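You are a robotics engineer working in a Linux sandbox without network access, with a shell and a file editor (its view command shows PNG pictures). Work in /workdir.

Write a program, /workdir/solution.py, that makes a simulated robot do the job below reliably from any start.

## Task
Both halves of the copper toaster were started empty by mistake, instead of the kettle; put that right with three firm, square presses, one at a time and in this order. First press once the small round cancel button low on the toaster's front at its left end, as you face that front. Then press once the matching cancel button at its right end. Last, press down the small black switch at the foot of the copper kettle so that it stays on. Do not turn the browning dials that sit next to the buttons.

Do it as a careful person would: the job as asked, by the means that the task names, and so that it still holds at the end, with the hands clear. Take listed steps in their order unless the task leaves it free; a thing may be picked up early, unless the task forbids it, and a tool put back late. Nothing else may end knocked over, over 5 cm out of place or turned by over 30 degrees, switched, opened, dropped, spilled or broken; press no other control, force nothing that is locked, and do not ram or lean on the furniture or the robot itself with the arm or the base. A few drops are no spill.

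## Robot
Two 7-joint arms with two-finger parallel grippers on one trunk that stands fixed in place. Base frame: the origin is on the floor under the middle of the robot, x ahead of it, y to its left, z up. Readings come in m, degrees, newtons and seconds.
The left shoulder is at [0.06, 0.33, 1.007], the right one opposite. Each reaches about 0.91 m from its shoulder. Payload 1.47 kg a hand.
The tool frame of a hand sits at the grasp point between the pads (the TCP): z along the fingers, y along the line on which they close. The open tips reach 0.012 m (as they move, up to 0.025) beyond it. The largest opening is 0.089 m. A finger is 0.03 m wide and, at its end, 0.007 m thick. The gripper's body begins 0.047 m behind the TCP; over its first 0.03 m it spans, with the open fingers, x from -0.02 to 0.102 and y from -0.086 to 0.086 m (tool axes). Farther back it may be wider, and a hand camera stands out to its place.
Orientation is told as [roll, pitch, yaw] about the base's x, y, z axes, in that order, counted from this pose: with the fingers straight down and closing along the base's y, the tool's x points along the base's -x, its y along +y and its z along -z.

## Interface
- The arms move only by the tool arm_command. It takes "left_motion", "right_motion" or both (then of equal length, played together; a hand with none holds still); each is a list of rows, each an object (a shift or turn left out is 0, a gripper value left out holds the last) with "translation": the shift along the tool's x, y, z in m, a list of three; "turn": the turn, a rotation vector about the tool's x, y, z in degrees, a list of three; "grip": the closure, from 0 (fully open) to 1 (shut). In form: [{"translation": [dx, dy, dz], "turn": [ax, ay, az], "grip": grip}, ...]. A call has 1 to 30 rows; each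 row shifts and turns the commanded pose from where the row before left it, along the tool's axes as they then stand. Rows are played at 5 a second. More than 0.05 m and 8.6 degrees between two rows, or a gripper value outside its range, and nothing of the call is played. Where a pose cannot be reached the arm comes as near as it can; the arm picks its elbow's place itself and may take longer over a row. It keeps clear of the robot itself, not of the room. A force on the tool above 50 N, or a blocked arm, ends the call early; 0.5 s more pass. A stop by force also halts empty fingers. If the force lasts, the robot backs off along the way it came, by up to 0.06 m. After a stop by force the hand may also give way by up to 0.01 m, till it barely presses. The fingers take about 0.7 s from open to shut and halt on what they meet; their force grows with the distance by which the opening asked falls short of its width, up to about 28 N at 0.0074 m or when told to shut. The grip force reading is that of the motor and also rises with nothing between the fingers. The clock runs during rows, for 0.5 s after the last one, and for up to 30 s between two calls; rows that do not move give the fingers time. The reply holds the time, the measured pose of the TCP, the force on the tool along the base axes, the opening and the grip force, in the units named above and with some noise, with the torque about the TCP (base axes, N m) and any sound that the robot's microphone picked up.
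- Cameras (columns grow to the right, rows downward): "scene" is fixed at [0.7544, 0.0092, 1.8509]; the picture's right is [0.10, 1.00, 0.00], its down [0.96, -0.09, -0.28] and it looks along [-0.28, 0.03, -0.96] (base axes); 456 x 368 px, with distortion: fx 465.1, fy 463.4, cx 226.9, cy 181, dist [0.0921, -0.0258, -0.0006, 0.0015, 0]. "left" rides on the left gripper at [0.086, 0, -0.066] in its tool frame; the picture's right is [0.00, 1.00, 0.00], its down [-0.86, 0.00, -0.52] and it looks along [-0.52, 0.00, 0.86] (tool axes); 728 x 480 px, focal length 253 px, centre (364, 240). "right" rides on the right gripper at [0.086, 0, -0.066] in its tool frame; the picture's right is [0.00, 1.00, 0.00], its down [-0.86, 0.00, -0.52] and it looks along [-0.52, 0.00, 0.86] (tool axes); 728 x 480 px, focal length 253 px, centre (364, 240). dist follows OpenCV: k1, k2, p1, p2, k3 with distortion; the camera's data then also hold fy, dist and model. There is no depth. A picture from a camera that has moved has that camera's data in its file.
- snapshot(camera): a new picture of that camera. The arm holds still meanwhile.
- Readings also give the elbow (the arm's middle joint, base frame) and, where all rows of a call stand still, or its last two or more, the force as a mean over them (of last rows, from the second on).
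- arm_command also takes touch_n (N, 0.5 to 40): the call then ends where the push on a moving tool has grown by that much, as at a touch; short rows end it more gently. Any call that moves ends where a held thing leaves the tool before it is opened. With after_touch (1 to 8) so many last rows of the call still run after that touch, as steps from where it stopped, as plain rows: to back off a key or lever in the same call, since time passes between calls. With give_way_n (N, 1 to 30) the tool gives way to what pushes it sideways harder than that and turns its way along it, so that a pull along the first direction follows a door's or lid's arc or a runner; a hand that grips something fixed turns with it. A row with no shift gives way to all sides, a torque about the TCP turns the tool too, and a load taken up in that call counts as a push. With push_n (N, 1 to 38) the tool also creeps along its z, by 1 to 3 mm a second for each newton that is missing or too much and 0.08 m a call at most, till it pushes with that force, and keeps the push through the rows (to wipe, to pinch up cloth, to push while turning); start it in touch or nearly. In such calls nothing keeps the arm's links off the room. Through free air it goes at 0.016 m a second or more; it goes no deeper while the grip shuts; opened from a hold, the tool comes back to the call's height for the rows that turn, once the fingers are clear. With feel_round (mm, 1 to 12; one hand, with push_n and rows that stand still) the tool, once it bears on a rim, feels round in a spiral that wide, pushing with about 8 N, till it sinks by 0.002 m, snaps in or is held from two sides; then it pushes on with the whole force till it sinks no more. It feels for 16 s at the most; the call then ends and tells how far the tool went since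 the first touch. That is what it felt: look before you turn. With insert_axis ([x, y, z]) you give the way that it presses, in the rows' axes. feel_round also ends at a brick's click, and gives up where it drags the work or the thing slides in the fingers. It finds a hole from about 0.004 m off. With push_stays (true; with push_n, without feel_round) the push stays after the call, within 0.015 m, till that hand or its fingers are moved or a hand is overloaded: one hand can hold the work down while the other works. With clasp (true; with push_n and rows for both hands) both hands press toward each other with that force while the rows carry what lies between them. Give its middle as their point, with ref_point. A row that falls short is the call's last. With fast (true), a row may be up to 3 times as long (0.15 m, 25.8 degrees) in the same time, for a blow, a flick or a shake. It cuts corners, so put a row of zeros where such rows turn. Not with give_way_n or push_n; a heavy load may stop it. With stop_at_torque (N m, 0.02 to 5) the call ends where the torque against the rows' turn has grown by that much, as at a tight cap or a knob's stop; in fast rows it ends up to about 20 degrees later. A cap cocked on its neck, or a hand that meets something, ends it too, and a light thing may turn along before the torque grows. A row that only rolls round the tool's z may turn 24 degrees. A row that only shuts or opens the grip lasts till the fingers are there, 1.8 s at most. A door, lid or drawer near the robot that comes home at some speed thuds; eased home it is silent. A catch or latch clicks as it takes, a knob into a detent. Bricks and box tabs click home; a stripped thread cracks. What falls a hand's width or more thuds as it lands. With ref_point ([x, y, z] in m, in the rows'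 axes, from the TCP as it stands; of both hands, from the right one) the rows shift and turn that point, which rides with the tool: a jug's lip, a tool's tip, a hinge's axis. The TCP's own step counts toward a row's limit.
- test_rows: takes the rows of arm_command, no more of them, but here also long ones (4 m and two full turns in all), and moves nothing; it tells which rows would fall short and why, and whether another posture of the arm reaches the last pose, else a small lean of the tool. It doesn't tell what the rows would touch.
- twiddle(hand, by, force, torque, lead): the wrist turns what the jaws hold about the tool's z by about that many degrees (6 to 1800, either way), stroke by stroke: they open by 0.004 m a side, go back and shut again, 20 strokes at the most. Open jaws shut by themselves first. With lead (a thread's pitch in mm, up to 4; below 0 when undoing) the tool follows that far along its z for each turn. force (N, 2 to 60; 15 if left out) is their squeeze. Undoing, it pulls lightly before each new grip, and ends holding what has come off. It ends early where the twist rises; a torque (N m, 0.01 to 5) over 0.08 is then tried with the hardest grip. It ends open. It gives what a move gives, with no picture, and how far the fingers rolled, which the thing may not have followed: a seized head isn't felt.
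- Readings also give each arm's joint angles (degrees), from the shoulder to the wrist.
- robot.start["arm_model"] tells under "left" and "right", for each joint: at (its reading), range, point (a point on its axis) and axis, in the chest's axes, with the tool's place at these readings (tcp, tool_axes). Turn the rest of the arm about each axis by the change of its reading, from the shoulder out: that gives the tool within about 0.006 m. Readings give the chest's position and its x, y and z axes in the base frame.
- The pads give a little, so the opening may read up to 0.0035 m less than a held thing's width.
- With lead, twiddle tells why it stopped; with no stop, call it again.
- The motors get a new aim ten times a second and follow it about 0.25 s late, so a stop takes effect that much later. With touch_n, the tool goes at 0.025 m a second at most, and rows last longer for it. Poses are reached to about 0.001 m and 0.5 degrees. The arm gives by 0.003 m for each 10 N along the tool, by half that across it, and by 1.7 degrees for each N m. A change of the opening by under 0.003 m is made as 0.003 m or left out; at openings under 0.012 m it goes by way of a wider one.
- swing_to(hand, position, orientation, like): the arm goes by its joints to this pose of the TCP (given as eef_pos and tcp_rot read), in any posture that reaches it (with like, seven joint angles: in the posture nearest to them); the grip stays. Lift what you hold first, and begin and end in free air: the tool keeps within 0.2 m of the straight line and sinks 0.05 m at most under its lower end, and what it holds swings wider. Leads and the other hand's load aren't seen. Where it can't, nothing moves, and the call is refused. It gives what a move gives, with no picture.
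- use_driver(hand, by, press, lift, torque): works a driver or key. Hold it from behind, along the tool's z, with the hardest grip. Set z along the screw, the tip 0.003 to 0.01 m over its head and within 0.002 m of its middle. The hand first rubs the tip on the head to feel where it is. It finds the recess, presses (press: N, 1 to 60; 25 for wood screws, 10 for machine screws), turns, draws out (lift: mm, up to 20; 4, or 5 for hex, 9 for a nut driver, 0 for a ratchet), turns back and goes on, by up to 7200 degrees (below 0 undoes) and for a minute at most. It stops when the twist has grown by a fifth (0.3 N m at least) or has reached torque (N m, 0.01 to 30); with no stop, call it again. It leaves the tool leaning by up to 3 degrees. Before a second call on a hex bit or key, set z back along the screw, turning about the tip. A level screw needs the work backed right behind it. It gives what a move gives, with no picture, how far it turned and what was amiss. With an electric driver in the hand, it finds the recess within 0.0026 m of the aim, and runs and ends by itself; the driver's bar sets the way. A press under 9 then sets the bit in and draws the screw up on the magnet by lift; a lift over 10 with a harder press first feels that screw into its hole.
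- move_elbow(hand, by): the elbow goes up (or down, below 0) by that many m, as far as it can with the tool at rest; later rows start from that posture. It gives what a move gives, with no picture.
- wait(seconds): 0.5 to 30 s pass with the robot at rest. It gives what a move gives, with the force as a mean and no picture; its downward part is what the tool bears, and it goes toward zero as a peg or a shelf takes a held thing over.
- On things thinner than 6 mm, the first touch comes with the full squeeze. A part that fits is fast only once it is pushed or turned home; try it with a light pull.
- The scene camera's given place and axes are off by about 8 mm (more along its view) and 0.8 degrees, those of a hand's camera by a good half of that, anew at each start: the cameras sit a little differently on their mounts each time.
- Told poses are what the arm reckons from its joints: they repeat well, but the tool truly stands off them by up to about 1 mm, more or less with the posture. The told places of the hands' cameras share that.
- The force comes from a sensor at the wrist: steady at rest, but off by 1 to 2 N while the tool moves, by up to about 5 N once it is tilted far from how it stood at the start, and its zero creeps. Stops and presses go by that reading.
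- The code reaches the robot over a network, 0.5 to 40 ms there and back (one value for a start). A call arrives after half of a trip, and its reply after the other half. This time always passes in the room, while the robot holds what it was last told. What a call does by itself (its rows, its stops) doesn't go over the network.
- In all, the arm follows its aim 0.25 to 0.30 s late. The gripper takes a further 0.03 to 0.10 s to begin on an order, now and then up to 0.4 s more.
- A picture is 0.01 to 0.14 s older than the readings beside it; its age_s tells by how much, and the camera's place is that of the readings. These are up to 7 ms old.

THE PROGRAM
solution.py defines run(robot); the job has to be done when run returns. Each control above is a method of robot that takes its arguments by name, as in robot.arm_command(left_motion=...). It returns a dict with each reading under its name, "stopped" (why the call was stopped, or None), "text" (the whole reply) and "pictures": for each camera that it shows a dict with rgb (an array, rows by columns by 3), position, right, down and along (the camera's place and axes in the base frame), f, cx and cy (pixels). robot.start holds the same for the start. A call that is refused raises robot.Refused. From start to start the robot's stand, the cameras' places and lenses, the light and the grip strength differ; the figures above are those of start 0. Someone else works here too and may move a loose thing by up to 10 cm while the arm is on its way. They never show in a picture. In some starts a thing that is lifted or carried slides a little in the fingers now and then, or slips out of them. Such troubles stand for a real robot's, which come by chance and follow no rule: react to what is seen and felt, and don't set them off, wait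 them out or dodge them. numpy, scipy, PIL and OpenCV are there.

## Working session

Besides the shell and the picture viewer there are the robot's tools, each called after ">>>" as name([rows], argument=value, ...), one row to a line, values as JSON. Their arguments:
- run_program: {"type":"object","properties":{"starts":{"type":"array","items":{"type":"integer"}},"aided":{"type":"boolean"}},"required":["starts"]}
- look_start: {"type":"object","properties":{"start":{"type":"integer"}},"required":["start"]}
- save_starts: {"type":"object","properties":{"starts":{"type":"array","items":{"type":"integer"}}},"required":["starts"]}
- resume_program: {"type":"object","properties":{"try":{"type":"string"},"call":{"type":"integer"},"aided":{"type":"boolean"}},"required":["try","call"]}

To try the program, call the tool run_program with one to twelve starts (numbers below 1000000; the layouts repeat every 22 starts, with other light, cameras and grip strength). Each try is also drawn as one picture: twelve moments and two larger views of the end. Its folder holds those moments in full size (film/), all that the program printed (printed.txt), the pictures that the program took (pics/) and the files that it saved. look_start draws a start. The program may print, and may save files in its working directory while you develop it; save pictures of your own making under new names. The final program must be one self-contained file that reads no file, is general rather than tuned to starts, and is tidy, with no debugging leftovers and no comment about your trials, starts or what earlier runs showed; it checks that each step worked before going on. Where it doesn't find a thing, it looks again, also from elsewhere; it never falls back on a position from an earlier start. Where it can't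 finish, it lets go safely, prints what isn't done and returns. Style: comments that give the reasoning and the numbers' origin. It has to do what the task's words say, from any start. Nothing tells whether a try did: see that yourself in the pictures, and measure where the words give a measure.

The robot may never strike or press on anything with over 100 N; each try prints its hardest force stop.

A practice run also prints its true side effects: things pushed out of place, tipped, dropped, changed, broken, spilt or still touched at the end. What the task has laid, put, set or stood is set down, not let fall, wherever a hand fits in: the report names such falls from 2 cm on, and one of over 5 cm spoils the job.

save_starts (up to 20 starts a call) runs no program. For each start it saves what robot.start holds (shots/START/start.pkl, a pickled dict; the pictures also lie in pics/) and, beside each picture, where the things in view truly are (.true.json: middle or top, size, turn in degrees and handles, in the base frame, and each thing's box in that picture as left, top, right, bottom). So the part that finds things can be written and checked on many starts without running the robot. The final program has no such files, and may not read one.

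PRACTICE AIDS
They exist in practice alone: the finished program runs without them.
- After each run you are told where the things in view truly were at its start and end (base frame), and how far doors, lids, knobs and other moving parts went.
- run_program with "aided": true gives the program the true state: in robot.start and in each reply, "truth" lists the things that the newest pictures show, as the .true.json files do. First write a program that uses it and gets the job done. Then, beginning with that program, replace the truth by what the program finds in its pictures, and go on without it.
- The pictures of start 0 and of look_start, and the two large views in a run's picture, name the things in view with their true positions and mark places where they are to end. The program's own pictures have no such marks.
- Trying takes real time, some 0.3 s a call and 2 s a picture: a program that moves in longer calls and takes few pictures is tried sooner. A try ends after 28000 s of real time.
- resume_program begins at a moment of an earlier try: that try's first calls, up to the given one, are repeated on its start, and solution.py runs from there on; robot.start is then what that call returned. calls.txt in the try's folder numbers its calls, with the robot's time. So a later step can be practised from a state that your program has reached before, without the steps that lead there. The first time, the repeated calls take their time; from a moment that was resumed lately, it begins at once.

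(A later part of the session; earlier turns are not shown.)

>>> run_program(starts=[100,101])

```text
start 100: the program ran to its end; ended at 95 s after 55 calls; force stops 0; side effects: none; picture: runs/007_start100/film.png
truly, at the start (base frame, m): left cancel button middle [0.711, 0.108, 0.965], slid to -0.0 (shut 0.0, open 0.003); right cancel button middle [0.711, -0.078, 0.965], slid to -0.0 (shut 0.0, open 0.003); kettle switch middle [0.624, 0.204, 0.949], turned to 0.0 degrees (shut 0.0, open 14.0); right browning dial middle [0.707, -0.035, 0.965], turned to 100.0 degrees (shut 0.0, open 250.0)
truly, at the end (base frame, m): left cancel button middle [0.711, 0.108, 0.965], slid to -0.0 (shut 0.0, open 0.003); right cancel button middle [0.711, -0.078, 0.965], slid to -0.0 (shut 0.0, open 0.003); kettle switch middle [0.625, 0.204, 0.939], turned to 14.0 degrees (shut 0.0, open 14.0); right browning dial middle [0.707, -0.035, 0.965], turned to 100.0 degrees (shut 0.0, open 250.0); left browning dial middle [0.707, 0.065, 0.965], turned to 100.0 degrees (shut 0.0, open 250.0); kettle lid middle [0.702, 0.3, 1.088], turned to -0.0 degrees (shut 0.0, open 105.0); right toaster lever middle [0.802, -0.05, 1.029], slid to -0.0 (shut 0.0, open 0.068); kettle middle [0.696, 0.306, 1.063], turned -50.0 degrees; left toaster lever middle [0.802, 0.08, 1.029], slid to -0.0 (shut 0.0, open 0.068); toaster middle [0.845, 0.015, 1.007], turned -90.0 degrees; kettle base middle [0.705, 0.3, 0.921], turned 8.0 degrees
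truly, parts that move: left cancel button slides from 0 (shut) to 3 (open) mm: -0 at the start, -0 to 3 on the way, -0 at the end; right cancel button slides from 0 (shut) to 3 (open) mm: -0 at the start, -0 to 3 on the way, -0 at the end; kettle switch turns from 0 (shut) to 14 (open) degrees: 0 at the start, 0 to 14 on the way, 14 at the end; right browning dial turns from 0 (shut) to 250 (open) degrees: 100 at the start, 100 to 100 on the way, 100 at the end; kettle lid turns from 0 (shut) to 105 (open) degrees: -0 at the start, -0 to -0 on the way, -0 at the end; left browning dial turns from 0 (shut) to 250 (open) degrees: 100 at the start, 100 to 100 on the way, 100 at the end; right toaster lever slides from 0 (shut) to 68 (open) mm: 67.3 at the start, -0 to 67.5 on the way, -0 at the end; left toaster lever slides from 0 (shut) to 68 (open) mm: 67.3 at the start, -0 to 67.3 on the way, -0 at the end
Done: left cancel button.
Done: right cancel button.
Done: kettle switch.

start 101: the program ran to its end; ended at 99 s after 55 calls; force stops 0; side effects: none; picture: runs/007_start101/film.png
truly, at the start (base frame, m): left cancel button middle [0.711, 0.058, 0.965], slid to -0.0 (shut 0.0, open 0.003); right cancel button middle [0.711, -0.128, 0.965], slid to -0.0 (shut 0.0, open 0.003); kettle switch middle [0.624, 0.154, 0.949], turned to 0.0 degrees (shut 0.0, open 14.0)
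truly, at the end (base frame, m): left cancel button middle [0.711, 0.058, 0.965], slid to -0.0 (shut 0.0, open 0.003); right cancel button middle [0.711, -0.128, 0.965], slid to -0.0 (shut 0.0, open 0.003); kettle switch middle [0.625, 0.154, 0.939], turned to 14.0 degrees (shut 0.0, open 14.0); right browning dial middle [0.707, -0.085, 0.965], turned to 100.0 degrees (shut 0.0, open 250.0); left browning dial middle [0.707, 0.015, 0.965], turned to 100.0 degrees (shut 0.0, open 250.0); kettle lid middle [0.702, 0.25, 1.088], turned to -0.0 degrees (shut 0.0, open 105.0); kettle middle [0.696, 0.256, 1.063], turned -50.0 degrees; right toaster lever middle [0.802, -0.1, 1.029], slid to -0.0 (shut 0.0, open 0.068); left toaster lever middle [0.802, 0.03, 1.029], slid to -0.0 (shut 0.0, open 0.068); toaster middle [0.845, -0.035, 1.007], turned -90.0 degrees; kettle base middle [0.705, 0.25, 0.921], turned 8.0 degrees
truly, parts that move: left cancel button slides from 0 (shut) to 3 (open) mm: -0 at the start, -0 to 3 on the way, -0 at the end; right cancel button slides from 0 (shut) to 3 (open) mm: -0 at the start, -0 to 3 on the way, -0 at the end; kettle switch turns from 0 (shut) to 14 (open) degrees: 0 at the start, 0 to 14 on the way, 14 at the end; kettle lid turns from 0 (shut) to 105 (open) degrees: -0 at the start, -0 to -0 on the way, -0 at the end; left browning dial turns from 0 (shut) to 250 (open) degrees: 100 at the start, 100 to 100 on the way, 100 at the end; right browning dial turns from 0 (shut) to 250 (open) degrees: 100 at the start, 100 to 100 on the way, 100 at the end; right toaster lever slides from 0 (shut) to 68 (open) mm: 67.3 at the start, -0 to 67.5 on the way, -0 at the end; left toaster lever slides from 0 (shut) to 68 (open) mm: 67.3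 at the start, -0 to 67.3 on the way, -0 at the end
Done: left cancel button.
Done: right cancel button.
Done: kettle switch.
```

```bash
cd /workdir; cat -n solution.py
```

```text
     1	"""Cancel both halves of the copper toaster, left then right, and switch the kettle on.
     2	
     3	The right hand points forward and presses the buttons, the left hand points down and
     4	presses the switch, each with its shut fingertips. Every target is found with the
     5	pressing hand's own camera, first from afar and again just before the press. A press
     6	is one stroke to the end stop, and is confirmed by its sound and by sight.
     7	
     8	Lengths are in m, forces in N, places in the robot's base frame.
     9	"""
    10	import itertools
    11	
    12	import cv2
    13	import numpy as np
    14	from scipy import ndimage
    15	from scipy.spatial.transform import Rotation
    16	
    17	UP = np.array([0.0, 0.0, 1.0])
    18	
    19	# The gripper, from the robot's data sheet.
    20	TIP_OPEN, TIP_SHUT = 0.012, 0.025       # how far the fingertips reach beyond the TCP
    21	FINGER_WIDTH, FINGER_END = 0.030, 0.007
    22	HALF_OPENING = 0.0445
    23	
    24	# The toaster's front, measured in rectified pictures. One level row holds button,
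    25	# dial, dial, button; the black plinth runs below it and the levers sit above it.
    26	BUTTON_SPACING, DIAL_SPACING, LEVER_SPACING = 0.186, 0.100, 0.130
    27	BUTTON_RADIUS = 0.0068
    28	BUTTON_PROUD = 0.006                    # the buttons' faces stand this far out of the copper
    29	BUTTON_HEIGHT = 0.050                   # above the counter
    30	BUTTON_TRAVEL = 0.003
    31	TOASTER_HALF = 0.125                    # half its width, and about half its depth
    32	PLINTH_DROP = 0.032                     # below the row
    33	LEVER_DOWN = 0.043                      # above the row, while that half is on
    34	LEVER_PROUD = 0.014                     # in front of the buttons' faces
    35	
    36	# The kettle, measured likewise. The switch is a flat paddle that points away from the
    37	# kettle's axis and overhangs the round black base.
    38	BASE_RADIUS = 0.105
    39	SWITCH_WIDTH, SWITCH_THICKNESS = 0.024, 0.008
    40	SWITCH_ROOT, SWITCH_END = 0.114, 0.143  # from the kettle's axis
    41	SWITCH_HEIGHT = 0.038                   # of its top, above the counter
    42	SWITCH_TRAVEL = 0.010                   # at the paddle's middle
    43	
    44	# The controls click at 1 to 5 N and the toaster starts to slide at about 16 N, so a
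    45	# press is firm at 6 N, and one that has not clicked at 12 N has missed.
    46	FIRM_FORCE, MOST_FORCE = 6.0, 12.0
    47	GUARD_FORCE = 5.0                       # well above the sensor's 1 to 2 N error in motion
    48	
    49	# The fingers point 8 degrees down at the buttons, which lifts the wrist off the
    50	# counter, and lean 5 degrees off the kettle; the strokes go along the controls' axes.
    51	BUTTON_PITCH, SWITCH_PITCH = 8.0, 85.0
    52	
    53	TRIES = 3
    54	
    55	
    56	class Failure(Exception):
    57	    """A step that cannot be finished; the text says why."""
    58	
    59	
    60	# ---------------------------------------------------------------------------- geometry
    61	
    62	def unit(v):
    63	    v = np.asarray(v, float)
    64	    return v / np.linalg.norm(v, axis=-1, keepdims=True)
    65	
    66	
    67	def heading(angle):
    68	    """Level unit vectors at these angles (radians) from straight ahead."""
    69	    return np.stack([np.cos(angle), np.sin(angle), np.zeros_like(angle)], -1)
    70	
    71	
    72	def bearing(v):
    73	    return np.arctan2(v[..., 1], v[..., 0])
    74	
    75	
    76	FINGERS_DOWN = np.diag([-1.0, 1.0, -1.0])   # the pose that roll, pitch and yaw count from
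    77	
    78	
    79	def axes_from_rpy(rpy):
    80	    return Rotation.from_euler("xyz", rpy, degrees=True).as_matrix() @ FINGERS_DOWN
    81	
    82	
    83	def rpy_from_axes(axes):
    84	    return Rotation.from_matrix(axes @ FINGERS_DOWN).as_euler("xyz", degrees=True)
    85	
    86	
    87	def pointing(toward, pitch, camera_on_top):
    88	    """Tool axes (columns) with the fingers `pitch` degrees below the level vector `toward`."""
    89	    c, s = np.cos(np.radians(pitch)), np.sin(np.radians(pitch))
    90	    z = c * toward - s * UP
    91	    x = (s * toward + c * UP) * (1 if camera_on_top else -1)
    92	    return np.column_stack([x, np.cross(z, x), z])
    93	
    94	
    95	# ---------------------------------------------------------------------------- pictures
    96	
    97	class View:
    98	    """A hand camera's picture, with the camera's place put right by its mount error."""
    99	
   100	    def __init__(self, picture, mount=(np.zeros(3), 0.0)):
   101	        offset, roll = mount
   102	        told = np.array([picture["right"], picture["down"], picture["along"]], float)
   103	        self.axes = Rotation.from_rotvec(roll * told[2]).apply(told)
   104	        self.eye = np.asarray(picture["position"]) + offset @ self.axes
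   105	        self.focal = picture["f"]
   106	        self.centre = np.array([picture["cx"], picture["cy"]])
   107	        # In logarithms, exposure and colour cast drop out of every difference. The
   108	        # slight blur and the 12 grey levels keep the grain of black areas down.
   109	        logs = np.log(cv2.GaussianBlur(picture["rgb"].astype(np.float32), (0, 0), 0.7) + 12.0)
   110	        self.light = logs[..., 0]                               # red: wood is bright in it
   111	        self.copper = logs[..., 0] - logs[..., 1:].mean(-1)     # copper 0.7, wood 0.2, grey 0
   112	        self.blue = logs[..., 2]
   113	
   114	    def pixel(self, points):
   115	        local = (points - self.eye) @ self.axes.T
   116	        return local[..., :2] / np.maximum(local[..., 2:], 1e-3) * self.focal + self.centre
   117	
   118	    def ray(self, pixels):
   119	        flat = (pixels - self.centre) / self.focal
   120	        return np.concatenate([flat, np.ones_like(flat[..., :1])], -1) @ self.axes
   121	
   122	    def read(self, image, points):
   123	        return read_pixels(image, self.pixel(points))
   124	
   125	
   126	def read_pixels(image, pixels):
   127	    """The image's values at these pixels; NaN outside of it."""
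   128	    return ndimage.map_coordinates(image, [pixels[..., 1], pixels[..., 0]], order=1, cval=np.nan)
   129	
   130	
   131	# An outline is an array (3, n, 3): points on a thing's edge, the edge's direction at
   132	# each point, and the direction that leads out of the thing.
   133	
   134	def line(start, end, outward, count=6):
   135	    points = np.linspace(start, end, 2 * count + 1)[1::2]
   136	    along = unit(np.subtract(end, start))
   137	    return np.array([points, np.tile(along, (count, 1)), np.tile(outward, (count, 1))])
   138	
   139	
   140	def arc(centre, radius, middle, across, half_angle, count=22):
   141	    angles = np.radians(np.linspace(-half_angle, half_angle, count))[:, None]
   142	    outward = np.cos(angles) * middle + np.sin(angles) * across
   143	    along = np.cos(angles) * across - np.sin(angles) * middle
   144	    return np.array([centre + radius * outward, along, outward])
   145	
   146	
   147	def edge_score(view, image, outline, shifts, full_step):
   148	    """For each shift of the outline, how well (up to 1) the image rises across it.
   149	
   150	    Rises beyond `full_step` count little more, so that many matching points outweigh
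   151	    a few glaring ones. The rise is taken over 3 pixels, the width of a blurred edge.
   152	    """
   153	    points, along, outward = outline
   154	    here = view.pixel(points)
   155	    across = unit(view.pixel(points + 1e-4 * along) - here)[:, ::-1] * [1.5, -1.5]
   156	    across *= np.sign(((view.pixel(points + 1e-4 * outward) - here) * across).sum(-1))[:, None]
   157	    pixels = view.pixel(points + shifts[:, None])
   158	    rise = read_pixels(image, pixels + across) - read_pixels(image, pixels - across)
   159	    return np.tanh(np.nan_to_num(rise) / full_step).mean(-1)
   160	
   161	
   162	def best_shift(score, directions, span, step):
   163	    """The shift along `directions` with the best score, coarse to fine, and that score."""
   164	    best = np.zeros(3)
   165	    while step > 1e-4:
   166	        ticks = np.arange(-span, span + step / 2, step)
   167	        grid = np.array(list(itertools.product(ticks, repeat=len(directions))))
   168	        shifts = best + grid @ np.array(directions)
   169	        scores = score(shifts)
   170	        best = shifts[scores.argmax()]
   171	        span, step = 1.5 * step, step / 2
   172	    return best, scores.max()
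   173	
   174	
   175	# ------------------------------------------------------------------- the camera's mount
   176	
   177	def finger_outline(is_open):
   178	    """The fingertips' edges that the hand camera sees, in the tool frame."""
   179	    top = FINGER_WIDTH / 2
   180	    inner, end = (HALF_OPENING, TIP_OPEN) if is_open else (0.0, TIP_SHUT)
   181	    outer = inner + FINGER_END
   182	    edges = [line([top, inner + 0.002, end], [top, outer, end], [0, 0, 1]),
   183	             line([top, outer, end], [top, outer, end - 0.016], [0, 1, 0])]
   184	    if is_open:
   185	        # The pad's end and far edge. It is 2 mm thick, 1 mm smaller all round than the
   186	        # finger, and has rounded corners, which are left out.
   187	        edges += [line([0.012, inner, end - 0.001], [-0.010, inner, end - 0.001], [0, 0, 1]),
   188	                  line([-0.014, inner, end - 0.004], [-0.014, inner, end - 0.016], [0, -1, 0])]
   189	    finger = np.concatenate(edges, 1)
   190	    return np.concatenate([finger, finger * [1, -1, 1]], 1)
   191	
   192	
   193	def find_mount(open_picture, shut_picture, tcp, axes):
   194	    """The camera's true (offset, roll) against its told place, or None.
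   195	
   196	    The camera may sit a button's width off, but the fingers stand exactly where the
   197	    arm says. What is left of its tilt cancels for things close to the fingertips.
   198	    """
   199	    views = View(open_picture), View(shut_picture)
   200	    camera = views[1]
   201	    images = [view.light + 2 * view.copper for view in views]   # fingers: dark, and not red
   202	    outlines = [finger_outline(True) @ axes.T, finger_outline(False) @ axes.T]
   203	    for outline in outlines:
   204	        outline[0] += tcp - camera.eye
   205	
   206	    def fit(roll, about, span, step):
   207	        unroll = Rotation.from_rotvec(roll * camera.axes[2]).as_matrix()
   208	        placed = [outline @ unroll for outline in outlines]
   209	        for outline in placed:
   210	            outline[0] += camera.eye + about
   211	
   212	        def score(shifts):
   213	            scores = [edge_score(camera, image, outline, shifts, 1.5)
   214	                      for image, outline in zip(images, placed)]
   215	            return np.average(scores, 0, weights=[outline.shape[1] for outline in placed])
   216	
   217	        shift, quality = best_shift(score, camera.axes, span, step)
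   218	        return quality, roll, about + shift
   219	
   220	    # The spans are over three times the data sheet's 5 mm and 0.45 degrees.
   221	    rough = fit(0.0, np.zeros(3), 0.020, 0.00125)[2]
   222	    fits = [fit(roll, rough, 0.0016, 0.0004) for roll in np.radians(np.linspace(-1.6, 1.6, 33))]
   223	    quality, roll, shift = max(fits, key=lambda found: found[0])
   224	    TRACE("mount", quality)
   225	    return (-camera.axes @ shift, roll) if quality > 0.4 else None
   226	
   227	
   228	# -------------------------------------------------------------------------- the toaster
   229	
   230	class Toaster:
   231	    """The toaster's front, given by the middles of its buttons' faces."""
   232	
   233	    def __init__(self, left, right):
   234	        self.buttons = {"left": left, "right": right}
   235	        self.middle = (left + right) / 2
   236	        self.leftward = unit(left - right)
   237	        self.inward = np.cross(self.leftward, UP)
   238	
   239	    @classmethod
   240	    def from_rays(cls, eye, left_ray, right_ray):
   241	        """The row is level and of known length, which fixes it on two falling rays."""
   242	        left, right = left_ray / -left_ray[2], right_ray / -right_ray[2]
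   243	        drop = BUTTON_SPACING / np.linalg.norm(left - right)
   244	        return cls(eye + drop * left, eye + drop * right)
   245	
   246	    def at(self, leftward, up, inward):
   247	        """Points at these offsets (numbers or arrays) from the middle of the row."""
   248	        offsets = np.stack(np.broadcast_arrays(leftward, up, inward), -1)
   249	        return self.middle + offsets @ np.array([self.leftward, UP, self.inward])
   250	
   251	
   252	def grey_spots(view, count=60):
   253	    """Pixels of the clearest grey spots on redder ground, for buttons of 6 to 25 pixels."""
   254	    def blur(sigma):
   255	        return cv2.GaussianBlur(view.copper, (0, 0), sigma)
   256	
   257	    spots = np.max([blur(2 * sigma) - blur(sigma) for sigma in (2, 3, 4.5, 7)], 0)
   258	    rows, columns = np.nonzero(spots == ndimage.maximum_filter(spots, 7))
   259	    clearest = np.argsort(-(spots * blur(8))[rows, columns])[:count]
   260	    return np.column_stack([columns, rows])[clearest].astype(float)
   261	
   262	
   263	def front_score(view, toaster):
   264	    """The weakest of the contrasts that a toaster's front must show at this place."""
   265	    turn = np.linspace(0, 2 * np.pi, 8, endpoint=False)
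   266	
   267	    def ring(leftward, radius, inward):
   268	        points = toaster.at(leftward + radius * np.cos(turn), radius * np.sin(turn), inward)
   269	        return np.median(view.read(view.copper, points))
   270	
   271	    contrasts = []
   272	    for side in (0.5, -0.5):
   273	        # Grey within each control, copper 7 mm outside of its rim (the dials' is 15 mm).
   274	        for leftward, inner, outer in ((side * BUTTON_SPACING, 0.002, 0.014),
   275	                                       (side * DIAL_SPACING, 0.006, 0.022)):
   276	            contrasts.append(ring(leftward, outer, BUTTON_PROUD) - ring(leftward, inner, 0.0))
   277	    # A spot may be centred on a button's shank, up to 9 mm high, and the plinth with it.
   278	    span = np.linspace(-0.5, 0.5, 9) * BUTTON_SPACING
   279	    drops = PLINTH_DROP + np.array([[0.0], [0.005], [0.010]])
   280	    row = view.read(view.light, toaster.at(span, 0.0, BUTTON_PROUD))
   281	    plinth = view.read(view.light, toaster.at(span, -drops, BUTTON_PROUD))
   282	    contrasts.append(np.median(row - plinth, 1).max() / 2)  # brightness steps are twice as big
   283	    return np.nan_to_num(np.min(contrasts))
   284	
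   285	
   286	def fit_button(view, toaster, side):
   287	    """The ray to the middle of a button's face, and how well its rim matches.
   288	
   289	    Only the lower rim borders on plain copper: above it, the chrome shank shows.
   290	    """
   291	    guess = toaster.buttons[side]
   292	    rim = arc(guess, BUTTON_RADIUS, -UP, toaster.leftward, 105)
< truncated lines 294-406 >
...  405	
   406	    def __init__(self, robot, side):
   407	        self.robot, self.side = robot, side
   408	        self.reply = robot.start
   409	        self.aim = self.pose()      # the commanded TCP and tool axes, which rows count from
   410	        self.mount = None
   411	        self.heard = ""
   412	        self.way_back = []          # the places passed on the way in, last one nearest
   413	
   414	    def reading(self, name):
   415	        return np.array(self.reply[f"{self.side}_{name}"], float)
   416	
   417	    def pose(self):
   418	        return self.reading("eef_pos"), axes_from_rpy(self.reading("tcp_rot"))
   419	
   420	    def play(self, rows, **options):
   421	        self.reply = self.robot.arm_command(**{f"{self.side}_motion": rows}, **options)
   422	        self.heard += f" {self.reply.get('heard') or ''}"
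   423	
   424	    def rows_to(self, tip, axes, step):
   425	        """Rows for a straight move, which becomes the new aim."""
   426	        start, start_axes = self.aim
   427	        self.aim = tip - TIP_SHUT * axes[:, 2], axes
   428	        shift = self.aim[0] - start
   429	        turn = Rotation.from_matrix(start_axes.T @ axes).as_rotvec(degrees=True)
   430	        # A row may turn 8.6 degrees; a call takes 30 rows, of which two are kept for rest.
   431	        count = int(np.clip(np.ceil(max(np.linalg.norm(shift) / step, np.linalg.norm(turn) / 6)),
   432	                            1, 28))
   433	        rows = []
   434	        for done in range(count):
   435	            now = start_axes @ Rotation.from_rotvec(turn * done / count, degrees=True).as_matrix()
   436	            rows.append({"translation": (shift @ now / count).tolist(),
   437	                         "turn": (turn / count).tolist()})
   438	        return rows
   439	
   440	    def move(self, tip, axes, guarded=False):
   441	        """Go straight to a pose in free air and come to rest; tells whether it got there.
   442	
   443	        A guarded move is slow and ends at a light touch: it is for the way into the
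   444	        reach of things that someone may have shifted since the last picture.
   445	        """
   446	        rows = self.rows_to(tip, axes, 0.005 if guarded else 0.03)
   447	        self.play(rows + [{}, {}], **({"touch_n": GUARD_FORCE} if guarded else {}))
   448	        return self.arrived()
   449	
   450	    def swing(self, tip, axes, joints):
   451	        """Go to a pose by the joints, ending in the posture nearest to `joints`."""
   452	        self.aim = tip - TIP_SHUT * axes[:, 2], axes
   453	        self.reply = self.robot.swing_to(hand=self.side, position=self.aim[0].tolist(),
   454	                                         orientation=rpy_from_axes(axes).tolist(), like=joints)
   455	        return self.arrived()
   456	
   457	    def arrived(self):
   458	        """Whether the hand is at its aim, within three times the arm's own accuracy."""
   459	        (wanted, wanted_axes), (tcp, axes) = self.aim, self.pose()
   460	        self.aim = tcp, axes        # stops and limits move the commanded pose to the true one
   461	        askew = np.degrees(Rotation.from_matrix(wanted_axes.T @ axes).magnitude())
   462	        if self.reply["stopped"] or np.linalg.norm(tcp - wanted) > 0.002 or askew > 1: TRACE("short " + str(self.reply["stopped"]), *(tcp - wanted) * 1000, askew)
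   463	        return not self.reply["stopped"] and np.linalg.norm(tcp - wanted) < 0.003 and askew < 1.5
   464	
   465	    def enter(self, tip, axes):
   466	        """A guarded move towards a control, which `leave` retraces."""
   467	        tcp, now = self.aim
   468	        self.way_back.append((tcp + TIP_SHUT * now[:, 2], now))
   469	        return self.move(tip, axes, guarded=True)
   470	
   471	    def leave(self, keep=0):
   472	        """Back out the way the hand came in, but for the first `keep` moves."""
   473	        while len(self.way_back) > keep:
   474	            self.move(*self.way_back.pop())
   475	
   476	    def picture(self):
   477	        return self.robot.snapshot(camera=self.side)["pictures"][self.side]
   478	
   479	    def look(self):
   480	        return View(self.picture(), self.mount)
   481	
   482	    def calibrate(self):
   483	        """Find the camera's mount error on the fingertips, and leave them shut."""
   484	        tcp, axes = self.pose()
   485	        outward = 1 if self.side == "left" else -1
   486	        # Dark things behind the fingers spoil the fit; a few cm away the ground differs.
   487	        for shift in ([0, 0, 0], [-0.04, 0.03 * outward, 0], [0.03, 0.03 * outward, 0.03]):
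   488	            if any(shift):
   489	                self.move(tcp + TIP_SHUT * axes[:, 2] + shift, axes)
   490	            pictures = []
   491	            for grip in (0.0, 1.0):
   492	                self.play([{"grip": grip}])
   493	                pictures.append(self.picture())
   494	            self.mount = find_mount(*pictures, *self.pose())
   495	            if self.mount is not None:
   496	                return
   497	        raise Failure(f"the {self.side} camera does not show the fingertips clearly")
   498	
   499	    def press(self, target, direction, travel, axes):
   500	        """Press a control once and let it go; returns what was heard meanwhile.
   501	
   502	        One smooth stroke takes it nearly home. Steps of 1 mm, each worth 3 N at most on
   503	        this arm, then firm the push up. The hand never eases off in between, as it
   504	        would at a stop by touch, so the control is not worked twice.
   505	        """
   506	        self.heard = ""
   507	        depth_in = len(self.way_back)
   508	        unloaded = self.reading("wrist_force")
   509	        # 6 mm is more than the pictures can be off, so this touches only the unexpected.
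   510	        if self.enter(target - 0.006 * direction, axes):
   511	            # 14 mm past home covers that error and the give of arm and kettle at 12 N.
   512	            for depth in np.arange(travel - 0.001, travel + 0.014, 0.001):
   513	                self.play(self.rows_to(target + depth * direction, axes, 0.0015))
   514	                push = (unloaded - self.reading("wrist_force")) @ direction
   515	                TRACE("push" + self.heard.rstrip(), depth * 1000, push, (self.pose()[0] + TIP_SHUT * axes[:, 2] - target) @ direction * 1000)
   516	                if self.reply["stopped"]:
   517	                    self.aim = self.pose()
   518	                    break
   519	                if push > (FIRM_FORCE if "click" in self.heard else MOST_FORCE):
   520	                    break
   521	        self.leave(keep=depth_in)
   522	        TRACE("heard " + " ".join(self.heard.split()), *target * 1000)
   523	        return self.heard
   524	
   525	
   526	# ------------------------------------------------------------------------------ the job
   527	
   528	# Places (fingertips, yaw, pitch) from which each hand searches the counter ahead, the
   529	# first also being its place of rest. They are fixed to the robot: in front of the chest,
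   530	# above worktop height, and clear of the other arm.
   531	SEARCH = {
   532	    "right": [([0.47, -0.08, 1.10], 0, 10), ([0.43, -0.08, 1.17], 0, 25),
   533	              ([0.47, -0.16, 1.10], 20, 10), ([0.47, -0.08, 1.10], -25, 10)],
   534	    "left": [([0.41, 0.21, 1.20], 0, 65), ([0.40, 0.13, 1.24], 15, 55),
   535	             ([0.36, 0.23, 1.24], -15, 65)],
   536	}
   537	
   538	# The right arm's posture for pointing forward (from its joint model): elbow up, and the
   539	# wrist's offset above the tool's axis, where it stays clear of the counter.
   540	FORWARD_JOINTS = [40.0, -25.0, 5.0, 143.0, -103.0, 48.0, 118.0]
   541	
   542	SAME_PLACE = 0.008      # two sightings of a thing that stood still agree better than this
   543	
   544	
   545	def search_poses(hand):
   546	    return [(np.array(tip), pointing(heading(np.radians(yaw)), pitch, hand.side == "right"))
   547	            for tip, yaw, pitch in SEARCH[hand.side]]
   548	
   549	
   550	def face_toaster(hand, toaster=None):
   551	    """Look at the toaster from straight in front; returns the view and the toaster.
   552	
   553	    From 0.11 m the whole front is in the picture, and it could be pushed 0.1 m closer
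   554	    without meeting the fingers. From 0.03 m above the row, the copper mirrors the plain
   555	    counter rather than the robot.
   556	    """
   557	    def sightings():
   558	        yield toaster
   559	        for pose in search_poses(hand):
   560	            hand.move(*pose)
   561	            yield find_toaster(hand.look())
   562	
   563	    for rough in sightings():
   564	        if rough is not None:
   565	            hand.move(rough.at(0.0, 0.03, -0.11), pointing(rough.inward, BUTTON_PITCH, True))
   566	            view = hand.look()
   567	            found = find_toaster(view)
   568	            if found is not None:
   569	                return view, found
   570	    raise Failure("the toaster's buttons are not in sight")
   571	
   572	
   573	def cancel_half(hand, side, view, toaster):
   574	    """Press one cancel button, starting and ending as `face_toaster` leaves the hand."""
   575	    for _ in range(TRIES):
   576	        was_on = not lever_is_up(view, toaster, side)
   577	        button, axes = toaster.buttons[side], pointing(toaster.inward, BUTTON_PITCH, True)
   578	        heard = ""
   579	        # At 0.065 m, the far button is still in the picture for a last check.
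   580	        if hand.enter(button - 0.065 * toaster.inward, axes):
   581	            close = find_toaster(hand.look())
   582	            if close is not None and np.linalg.norm(close.buttons[side] - button) < SAME_PLACE:
   583	                toaster = close
   584	                heard = hand.press(close.buttons[side], close.inward, BUTTON_TRAVEL, axes)
   585	        hand.leave()
   586	        view, toaster = face_toaster(hand, toaster)
   587	        # Only a press that left no sign at all is made again: it must count once.
   588	        lever_up = lever_is_up(view, toaster, side)
   589	        if "pop" in heard or (lever_up and ("click" in heard or (was_on and heard))):
   590	            return view, toaster
   591	    raise Failure(f"the {side} cancel button could not be reached or did not release its lever")
   592	
   593	
   594	def look_down_on(kettle, outward, radius, height):
   595	    """The pose for the switch's press, at a radius from the kettle and a height over the switch."""
   596	    tip = kettle + radius * outward + (SWITCH_HEIGHT + height) * UP
   597	    return tip, pointing(-outward, SWITCH_PITCH, False)
   598	
   599	
   600	def hover_over_switch(hand, toaster, kettle, outward):
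   601	    """Go in from this side of the kettle; returns the switch and the tool's axes, or None.
   602	
   603	    The camera is on the side away from the kettle, so that only the hand's flat side
   604	    passes it. From 0.27 m out the way is guarded: that is the 0.16 m of the first
   605	    look, which clears the spout, and the 0.1 m that the kettle may have been moved.
   606	    """
   607	    hand.move(*look_down_on(kettle, outward, 0.27, 0.13))
   608	    pose, earlier = look_down_on(kettle, outward, 0.16, 0.10), None
   609	    for _ in range(TRIES + 1):
   610	        if not hand.enter(*pose):
   611	            return None
   612	        view = hand.look()
   613	        kettle = find_kettle(view, toaster)
   614	        switch = None if kettle is None else find_switch(view, kettle)
   615	        if switch is None:
   616	            return None
   617	        if earlier is not None and np.linalg.norm(switch - earlier) < SAME_PLACE:
   618	            return switch, pose[1]
   619	        # From lower than 0.06 m the paddle would merge with the black base behind it.
   620	        away = (switch - kettle) * [1, 1, 0]
   621	        pose, earlier = look_down_on(kettle, unit(away), np.linalg.norm(away), 0.06), switch
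   622	    return None
   623	
   624	
   625	def switch_on_kettle(hand, toaster):
   626	    """Press the kettle's switch down, and see its lamp stay lit with the finger off it."""
   627	    # Where the switch does not stand out from afar, it lies in front of the base, on
   628	    # the side towards the camera; later rounds go in a little to either side of that.
   629	    for pose, aside in zip(search_poses(hand), np.radians([0, 25, -25])):
   630	        hand.move(*pose)
   631	        view = hand.look()
   632	        kettle = find_kettle(view, toaster)
   633	        if kettle is None:
   634	            continue
   635	        switch = find_switch(view, kettle)
   636	        angle = bearing(view.eye - kettle) + aside if switch is None else bearing(switch - kettle)
   637	        hover = hover_over_switch(hand, toaster, kettle, heading(angle))
   638	        lit = False
   639	        if hover is not None:
   640	            switch, axes = hover
   641	            hand.press(switch, -UP, SWITCH_TRAVEL, axes)
   642	            lit = lamp_is_lit(hand.look(), switch)
   643	        hand.leave()
   644	        if lit:
   645	            return
   646	    raise Failure("the kettle's switch was not found, or its lamp did not stay lit")
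   647	
   648	
   649	def withdraw(hand):
   650	    hand.leave()
   651	    hand.move(*search_poses(hand)[0])
   652	
   653	
   654	def run(robot):
   655	    left, right = Hand(robot, "left"), Hand(robot, "right")
   656	    to_do = ["left cancel button", "right cancel button", "kettle switch"]
   657	    working = None      # the hand that is out over the counter
   658	    try:
   659	        left.calibrate()
   660	        right.calibrate()
   661	        withdraw(left)
   662	        if not right.swing(*search_poses(right)[0], FORWARD_JOINTS):
   663	            raise Failure("the right hand could not be turned forward")
   664	
   665	        working = right
   666	        view, toaster = face_toaster(right)
   667	        for side in ("left", "right"):
   668	            view, toaster = cancel_half(right, side, view, toaster)
   669	            print(f"Done: {to_do.pop(0)}.")
   670	        withdraw(right)
   671	
   672	        working = left
   673	        switch_on_kettle(left, toaster)
   674	        print(f"Done: {to_do.pop(0)}.")
   675	    except (Failure, robot.Refused) as reason:
   676	        print(f"Not done: {', '.join(to_do)} ({reason}).")
   677	    if working is not None:
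   678	        working.aim = working.pose() if to_do else working.aim
   679	        try:
   680	            withdraw(working)
   681	        except robot.Refused as reason:
   682	            print(f"The {working.side} hand could not be drawn back ({reason}).")
   683	
   684	
   685	def TRACE(*a):
   686	    open("trace.txt", "a").write(f"{a[0]} {np.round(np.array(a[1:], float), 2).tolist()}\n")
```

```bash
cd /workdir; ls; ls runs; ls runs/007*; cat runs/007_start100/trace.txt; echo; cat runs/007_start101/trace.txt
```

```text
dev
pics
runs
shots
solution.py
start0
003_start0
004_start0
005_start0
005_start1
006_start10
006_start2
006_start3
006_start4
006_start5
006_start6
006_start7
006_start9
007_start100
007_start101
runs/007_start100:
calls.txt
film
film.png
pics
printed.txt
solution.py
trace.txt

runs/007_start101:
calls.txt
film
film.png
pics
printed.txt
solution.py
trace.txt
mount [0.57]
mount [0.56]
front [0.68]
rims [0.8]
front [0.66]
rims [0.8]
lever [0.0]
front [0.58]
rims [0.77]
push  pop [2.0, 1.5, 0.56]
push  pop click [3.0, 2.2, 1.96]
push  pop click [4.0, 3.7, 2.56]
push  pop click [5.0, 5.11, 2.56]
push  pop click [6.0, 7.42, 2.66]
heard pop click [709.0, 106.0, 964.59]
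front [0.67]
rims [0.8]
lever [0.9]
lever [-0.02]
front [0.71]
rims [0.77]
push  pop, click [2.0, 3.6, -0.23]
push  pop, click [3.0, 5.5, -0.13]
push  pop, click [4.0, 7.71, -0.13]
heard pop, click [711.39, -80.05, 962.67]
front [0.63]
rims [0.78]
lever [0.72]
kettle [0.75, 0.68, 0.72]
switch [0.72]
kettle [0.67, 0.3, 0.6]
switch [0.79]
kettle [0.69, 0.32, 0.5]
switch [0.8]
push  click [9.0, 3.0, 7.3]
push  click [10.0, 4.5, 7.6]
push  click [11.0, 5.8, 7.7]
push  click [12.0, 5.8, 7.7]
push  click [13.0, 6.9, 7.9]
heard click [623.62, 202.83, 951.4]
lamp [262.48, 1.2]

mount [0.5]
mount [0.52]
front [0.63]
rims [0.78]
front [0.63]
rims [0.78]
lever [-0.04]
front [0.47]
rims [0.72]
push  pop, click [2.0, 2.19, 1.45]
push  pop, click [3.0, 3.4, 2.05]
push  pop, click [4.0, 5.91, 2.15]
push  pop, click [5.0, 6.21, 2.25]
heard pop, click [709.31, 57.88, 967.04]
front [0.58]
rims [0.76]
lever [0.9]
lever [-0.09]
front [0.57]
rims [0.62]
push  pop, click [2.0, 8.21, -0.73]
heard pop, click [711.99, -127.84, 965.15]
front [0.59]
rims [0.76]
lever [0.68]
kettle [0.76, 0.79, 0.76]
switch [0.43]
kettle [0.66, 0.69, 0.61]
switch [0.55]
kettle [0.62, 0.38, 0.43]
switch [0.74]
push  click [9.0, 0.0, 9.89]
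push  click [10.0, 0.1, 10.79]
push  click [11.0, 0.7, 11.19]
push  click [12.0, 1.9, 11.39]
push  click [13.0, 3.5, 11.69]
push  click [14.0, 5.1, 11.89]
push  click [15.0, 5.0, 11.99]
push  click [16.0, 6.3, 12.09]
heard click [620.28, 150.97, 954.48]
lamp [267.0, 1.03]
```

```bash
cd /workdir; sed -n 284,408p solution.py
```

```text
def fit_button(view, toaster, side):
    """The ray to the middle of a button's face, and how well its rim matches.

    Only the lower rim borders on plain copper: above it, the chrome shank shows.
    """
    guess = toaster.buttons[side]
    rim = arc(guess, BUTTON_RADIUS, -UP, toaster.leftward, 105)
    shift, quality = best_shift(lambda shifts: edge_score(view, view.copper, rim, shifts, 0.5),
                                [toaster.leftward, UP], 0.007, 0.0007)
    return guess + shift - view.eye, quality


def find_toaster(view):
    """The toaster in an upright picture taken from above its buttons, or None."""
    spots = grey_spots(view)
    rays = view.ray(spots[np.argsort(spots[:, 0])])
    best, best_score = None, 0.0
    for left, right in itertools.combinations(rays[rays[:, 2] < -0.1], 2):
        toaster = Toaster.from_rays(view.eye, left, right)
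        sight = toaster.middle - view.eye
        if 0.1 < np.linalg.norm(sight) < 0.9 and unit(sight) @ toaster.inward > 0.4:
            score = front_score(view, toaster)
            if score > best_score:
                best, best_score = toaster, score
    TRACE("front", best_score)
    if best_score < 0.25:   # half the contrast of chrome on copper
        return None
    for _ in range(2):      # the second pass has the rims at their true size
        (left, left_quality), (right, right_quality) = (
            fit_button(view, best, side) for side in ("left", "right"))
        best = Toaster.from_rays(view.eye, left, right)
    TRACE("rims", min(left_quality, right_quality))
    return best if min(left_quality, right_quality) > 0.3 else None


def lever_is_up(view, toaster, side):
    """Whether the grey lever has left the lower end of its slot, so that copper shows."""
    slot = LEVER_SPACING / 2 * (1 if side == "left" else -1)
    beside = slot + np.array([-0.014, -0.011, -0.008, 0.008, 0.011, 0.014])
    there = np.median(view.read(view.copper, toaster.at(beside, LEVER_DOWN, -LEVER_PROUD)))
    between_dials = toaster.at(np.linspace(-0.025, 0.025, 7), 0.0, BUTTON_PROUD)
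    TRACE("lever", there / np.median(view.read(view.copper, between_dials)))
    return there > 0.55 * np.median(view.read(view.copper, between_dials))


# --------------------------------------------------------------------------- the kettle

def find_kettle(view, toaster):
    """The point on the counter under the kettle's axis, or None.

    It shows as the near rim of a black disc on the lighter counter, under a copper body.
    The toaster gives the counter's height. It is copper over black too, so its own
    place is left out.
    """
    counter = toaster.middle[2] - BUTTON_HEIGHT
    ticks = np.arange(-0.7, 0.7, 0.006)     # all round the camera, as far as the arm reaches
    x, y = np.meshgrid(view.eye[0] + ticks, view.eye[1] + ticks)
    centres = np.column_stack([x.ravel(), y.ravel(), np.full(x.size, counter)])[:, None]
    outward = heading(bearing(view.eye - centres) + np.radians(np.linspace(-60, 60, 13)))
    around = centres + (BASE_RADIUS + 0.007) * outward
    black = view.read(view.light, centres + BASE_RADIUS * outward + 0.007 * UP)
    rim = np.nan_to_num(np.tanh(view.read(view.light, around) - black)).mean(-1)
    body = view.read(view.copper, centres + 0.09 * outward + 0.065 * UP)
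    redder = np.nan_to_num(np.tanh((body - view.read(view.copper, around)) / 0.2)).mean(-1)
    apart = np.linalg.norm(centres[:, 0] - toaster.at(0.0, -BUTTON_HEIGHT, TOASTER_HALF), axis=1)
    scores = rim * (redder > 0.2) * (apart > TOASTER_HALF + BASE_RADIUS - 0.02)
    best = scores.argmax()
    centre = centres[best, 0]

    near = heading(bearing(view.eye - centre))
    outline = arc(centre, BASE_RADIUS, near, np.cross(UP, near), 60, 40)
    shift, quality = best_shift(lambda shifts: edge_score(view, view.light, outline, shifts, 1.0),
                                np.eye(3)[:2], 0.016, 0.001)
    TRACE("kettle", scores[best], redder[best], quality)
    return centre + shift if min(scores[best], quality) > 0.3 else None


def switch_outline(kettle, outward):
    """The paddle's end and the outer half of its sides, which stand out over the counter."""
    end = kettle + SWITCH_END * outward + (SWITCH_HEIGHT - SWITCH_THICKNESS / 2) * UP
    sideways = np.cross(UP, outward)
    a, b = end + SWITCH_WIDTH / 2 * sideways, end - SWITCH_WIDTH / 2 * sideways
    back = (SWITCH_ROOT - SWITCH_END) / 2 * outward
    return np.concatenate([line(a, b, outward), line(a, a + back, sideways, 5),
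                           line(b, b + back, -sideways, 5)], 1)


def find_switch(view, kettle):
    """The middle of the switch's top, sought round the kettle's visible half, or None."""
    def fit(angle):
        outward = heading(angle)
        outline = switch_outline(kettle, outward)
        shift, quality = best_shift(
            lambda shifts: edge_score(view, view.light, outline, shifts, 1.0),
            [outward, np.cross(UP, outward)], 0.005, 0.001)
        middle = kettle + (SWITCH_ROOT + SWITCH_END) / 2 * outward + SWITCH_HEIGHT * UP
        return quality, middle + shift

    # Steps of 3 degrees are 7.5 mm at the paddle's end, so the searches overlap.
    angles = bearing(view.eye - kettle) + np.radians(np.arange(-90, 91, 3))
    quality, middle = max(map(fit, angles), key=lambda found: found[0])
    TRACE("switch", quality)
    return middle if quality > 0.5 else None


def lamp_is_lit(view, switch):
    """Whether the lamp in the pressed switch shines: a bright spot in a blue glow."""
    ticks = np.linspace(-0.009, 0.009, 19)
    x, y = np.meshgrid(ticks, ticks)
    paddle = switch + np.stack([x, y, np.full_like(x, -SWITCH_TRAVEL)], -1)
    blue, red = view.read(view.blue, paddle), view.read(view.light, paddle)
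    TRACE("lamp", np.exp(blue.max()), np.percentile(blue - red, 90))
    return blue.max() > np.log(170) and np.percentile(blue - red, 90) > 0.3


# ---------------------------------------------------------------------------- the hands

class Hand:
    """One arm with its camera. Places given to it are those of the shut fingertips."""

    def __init__(self, robot, side):
        self.robot, self.side = robot, side
        self.reply = robot.start
```

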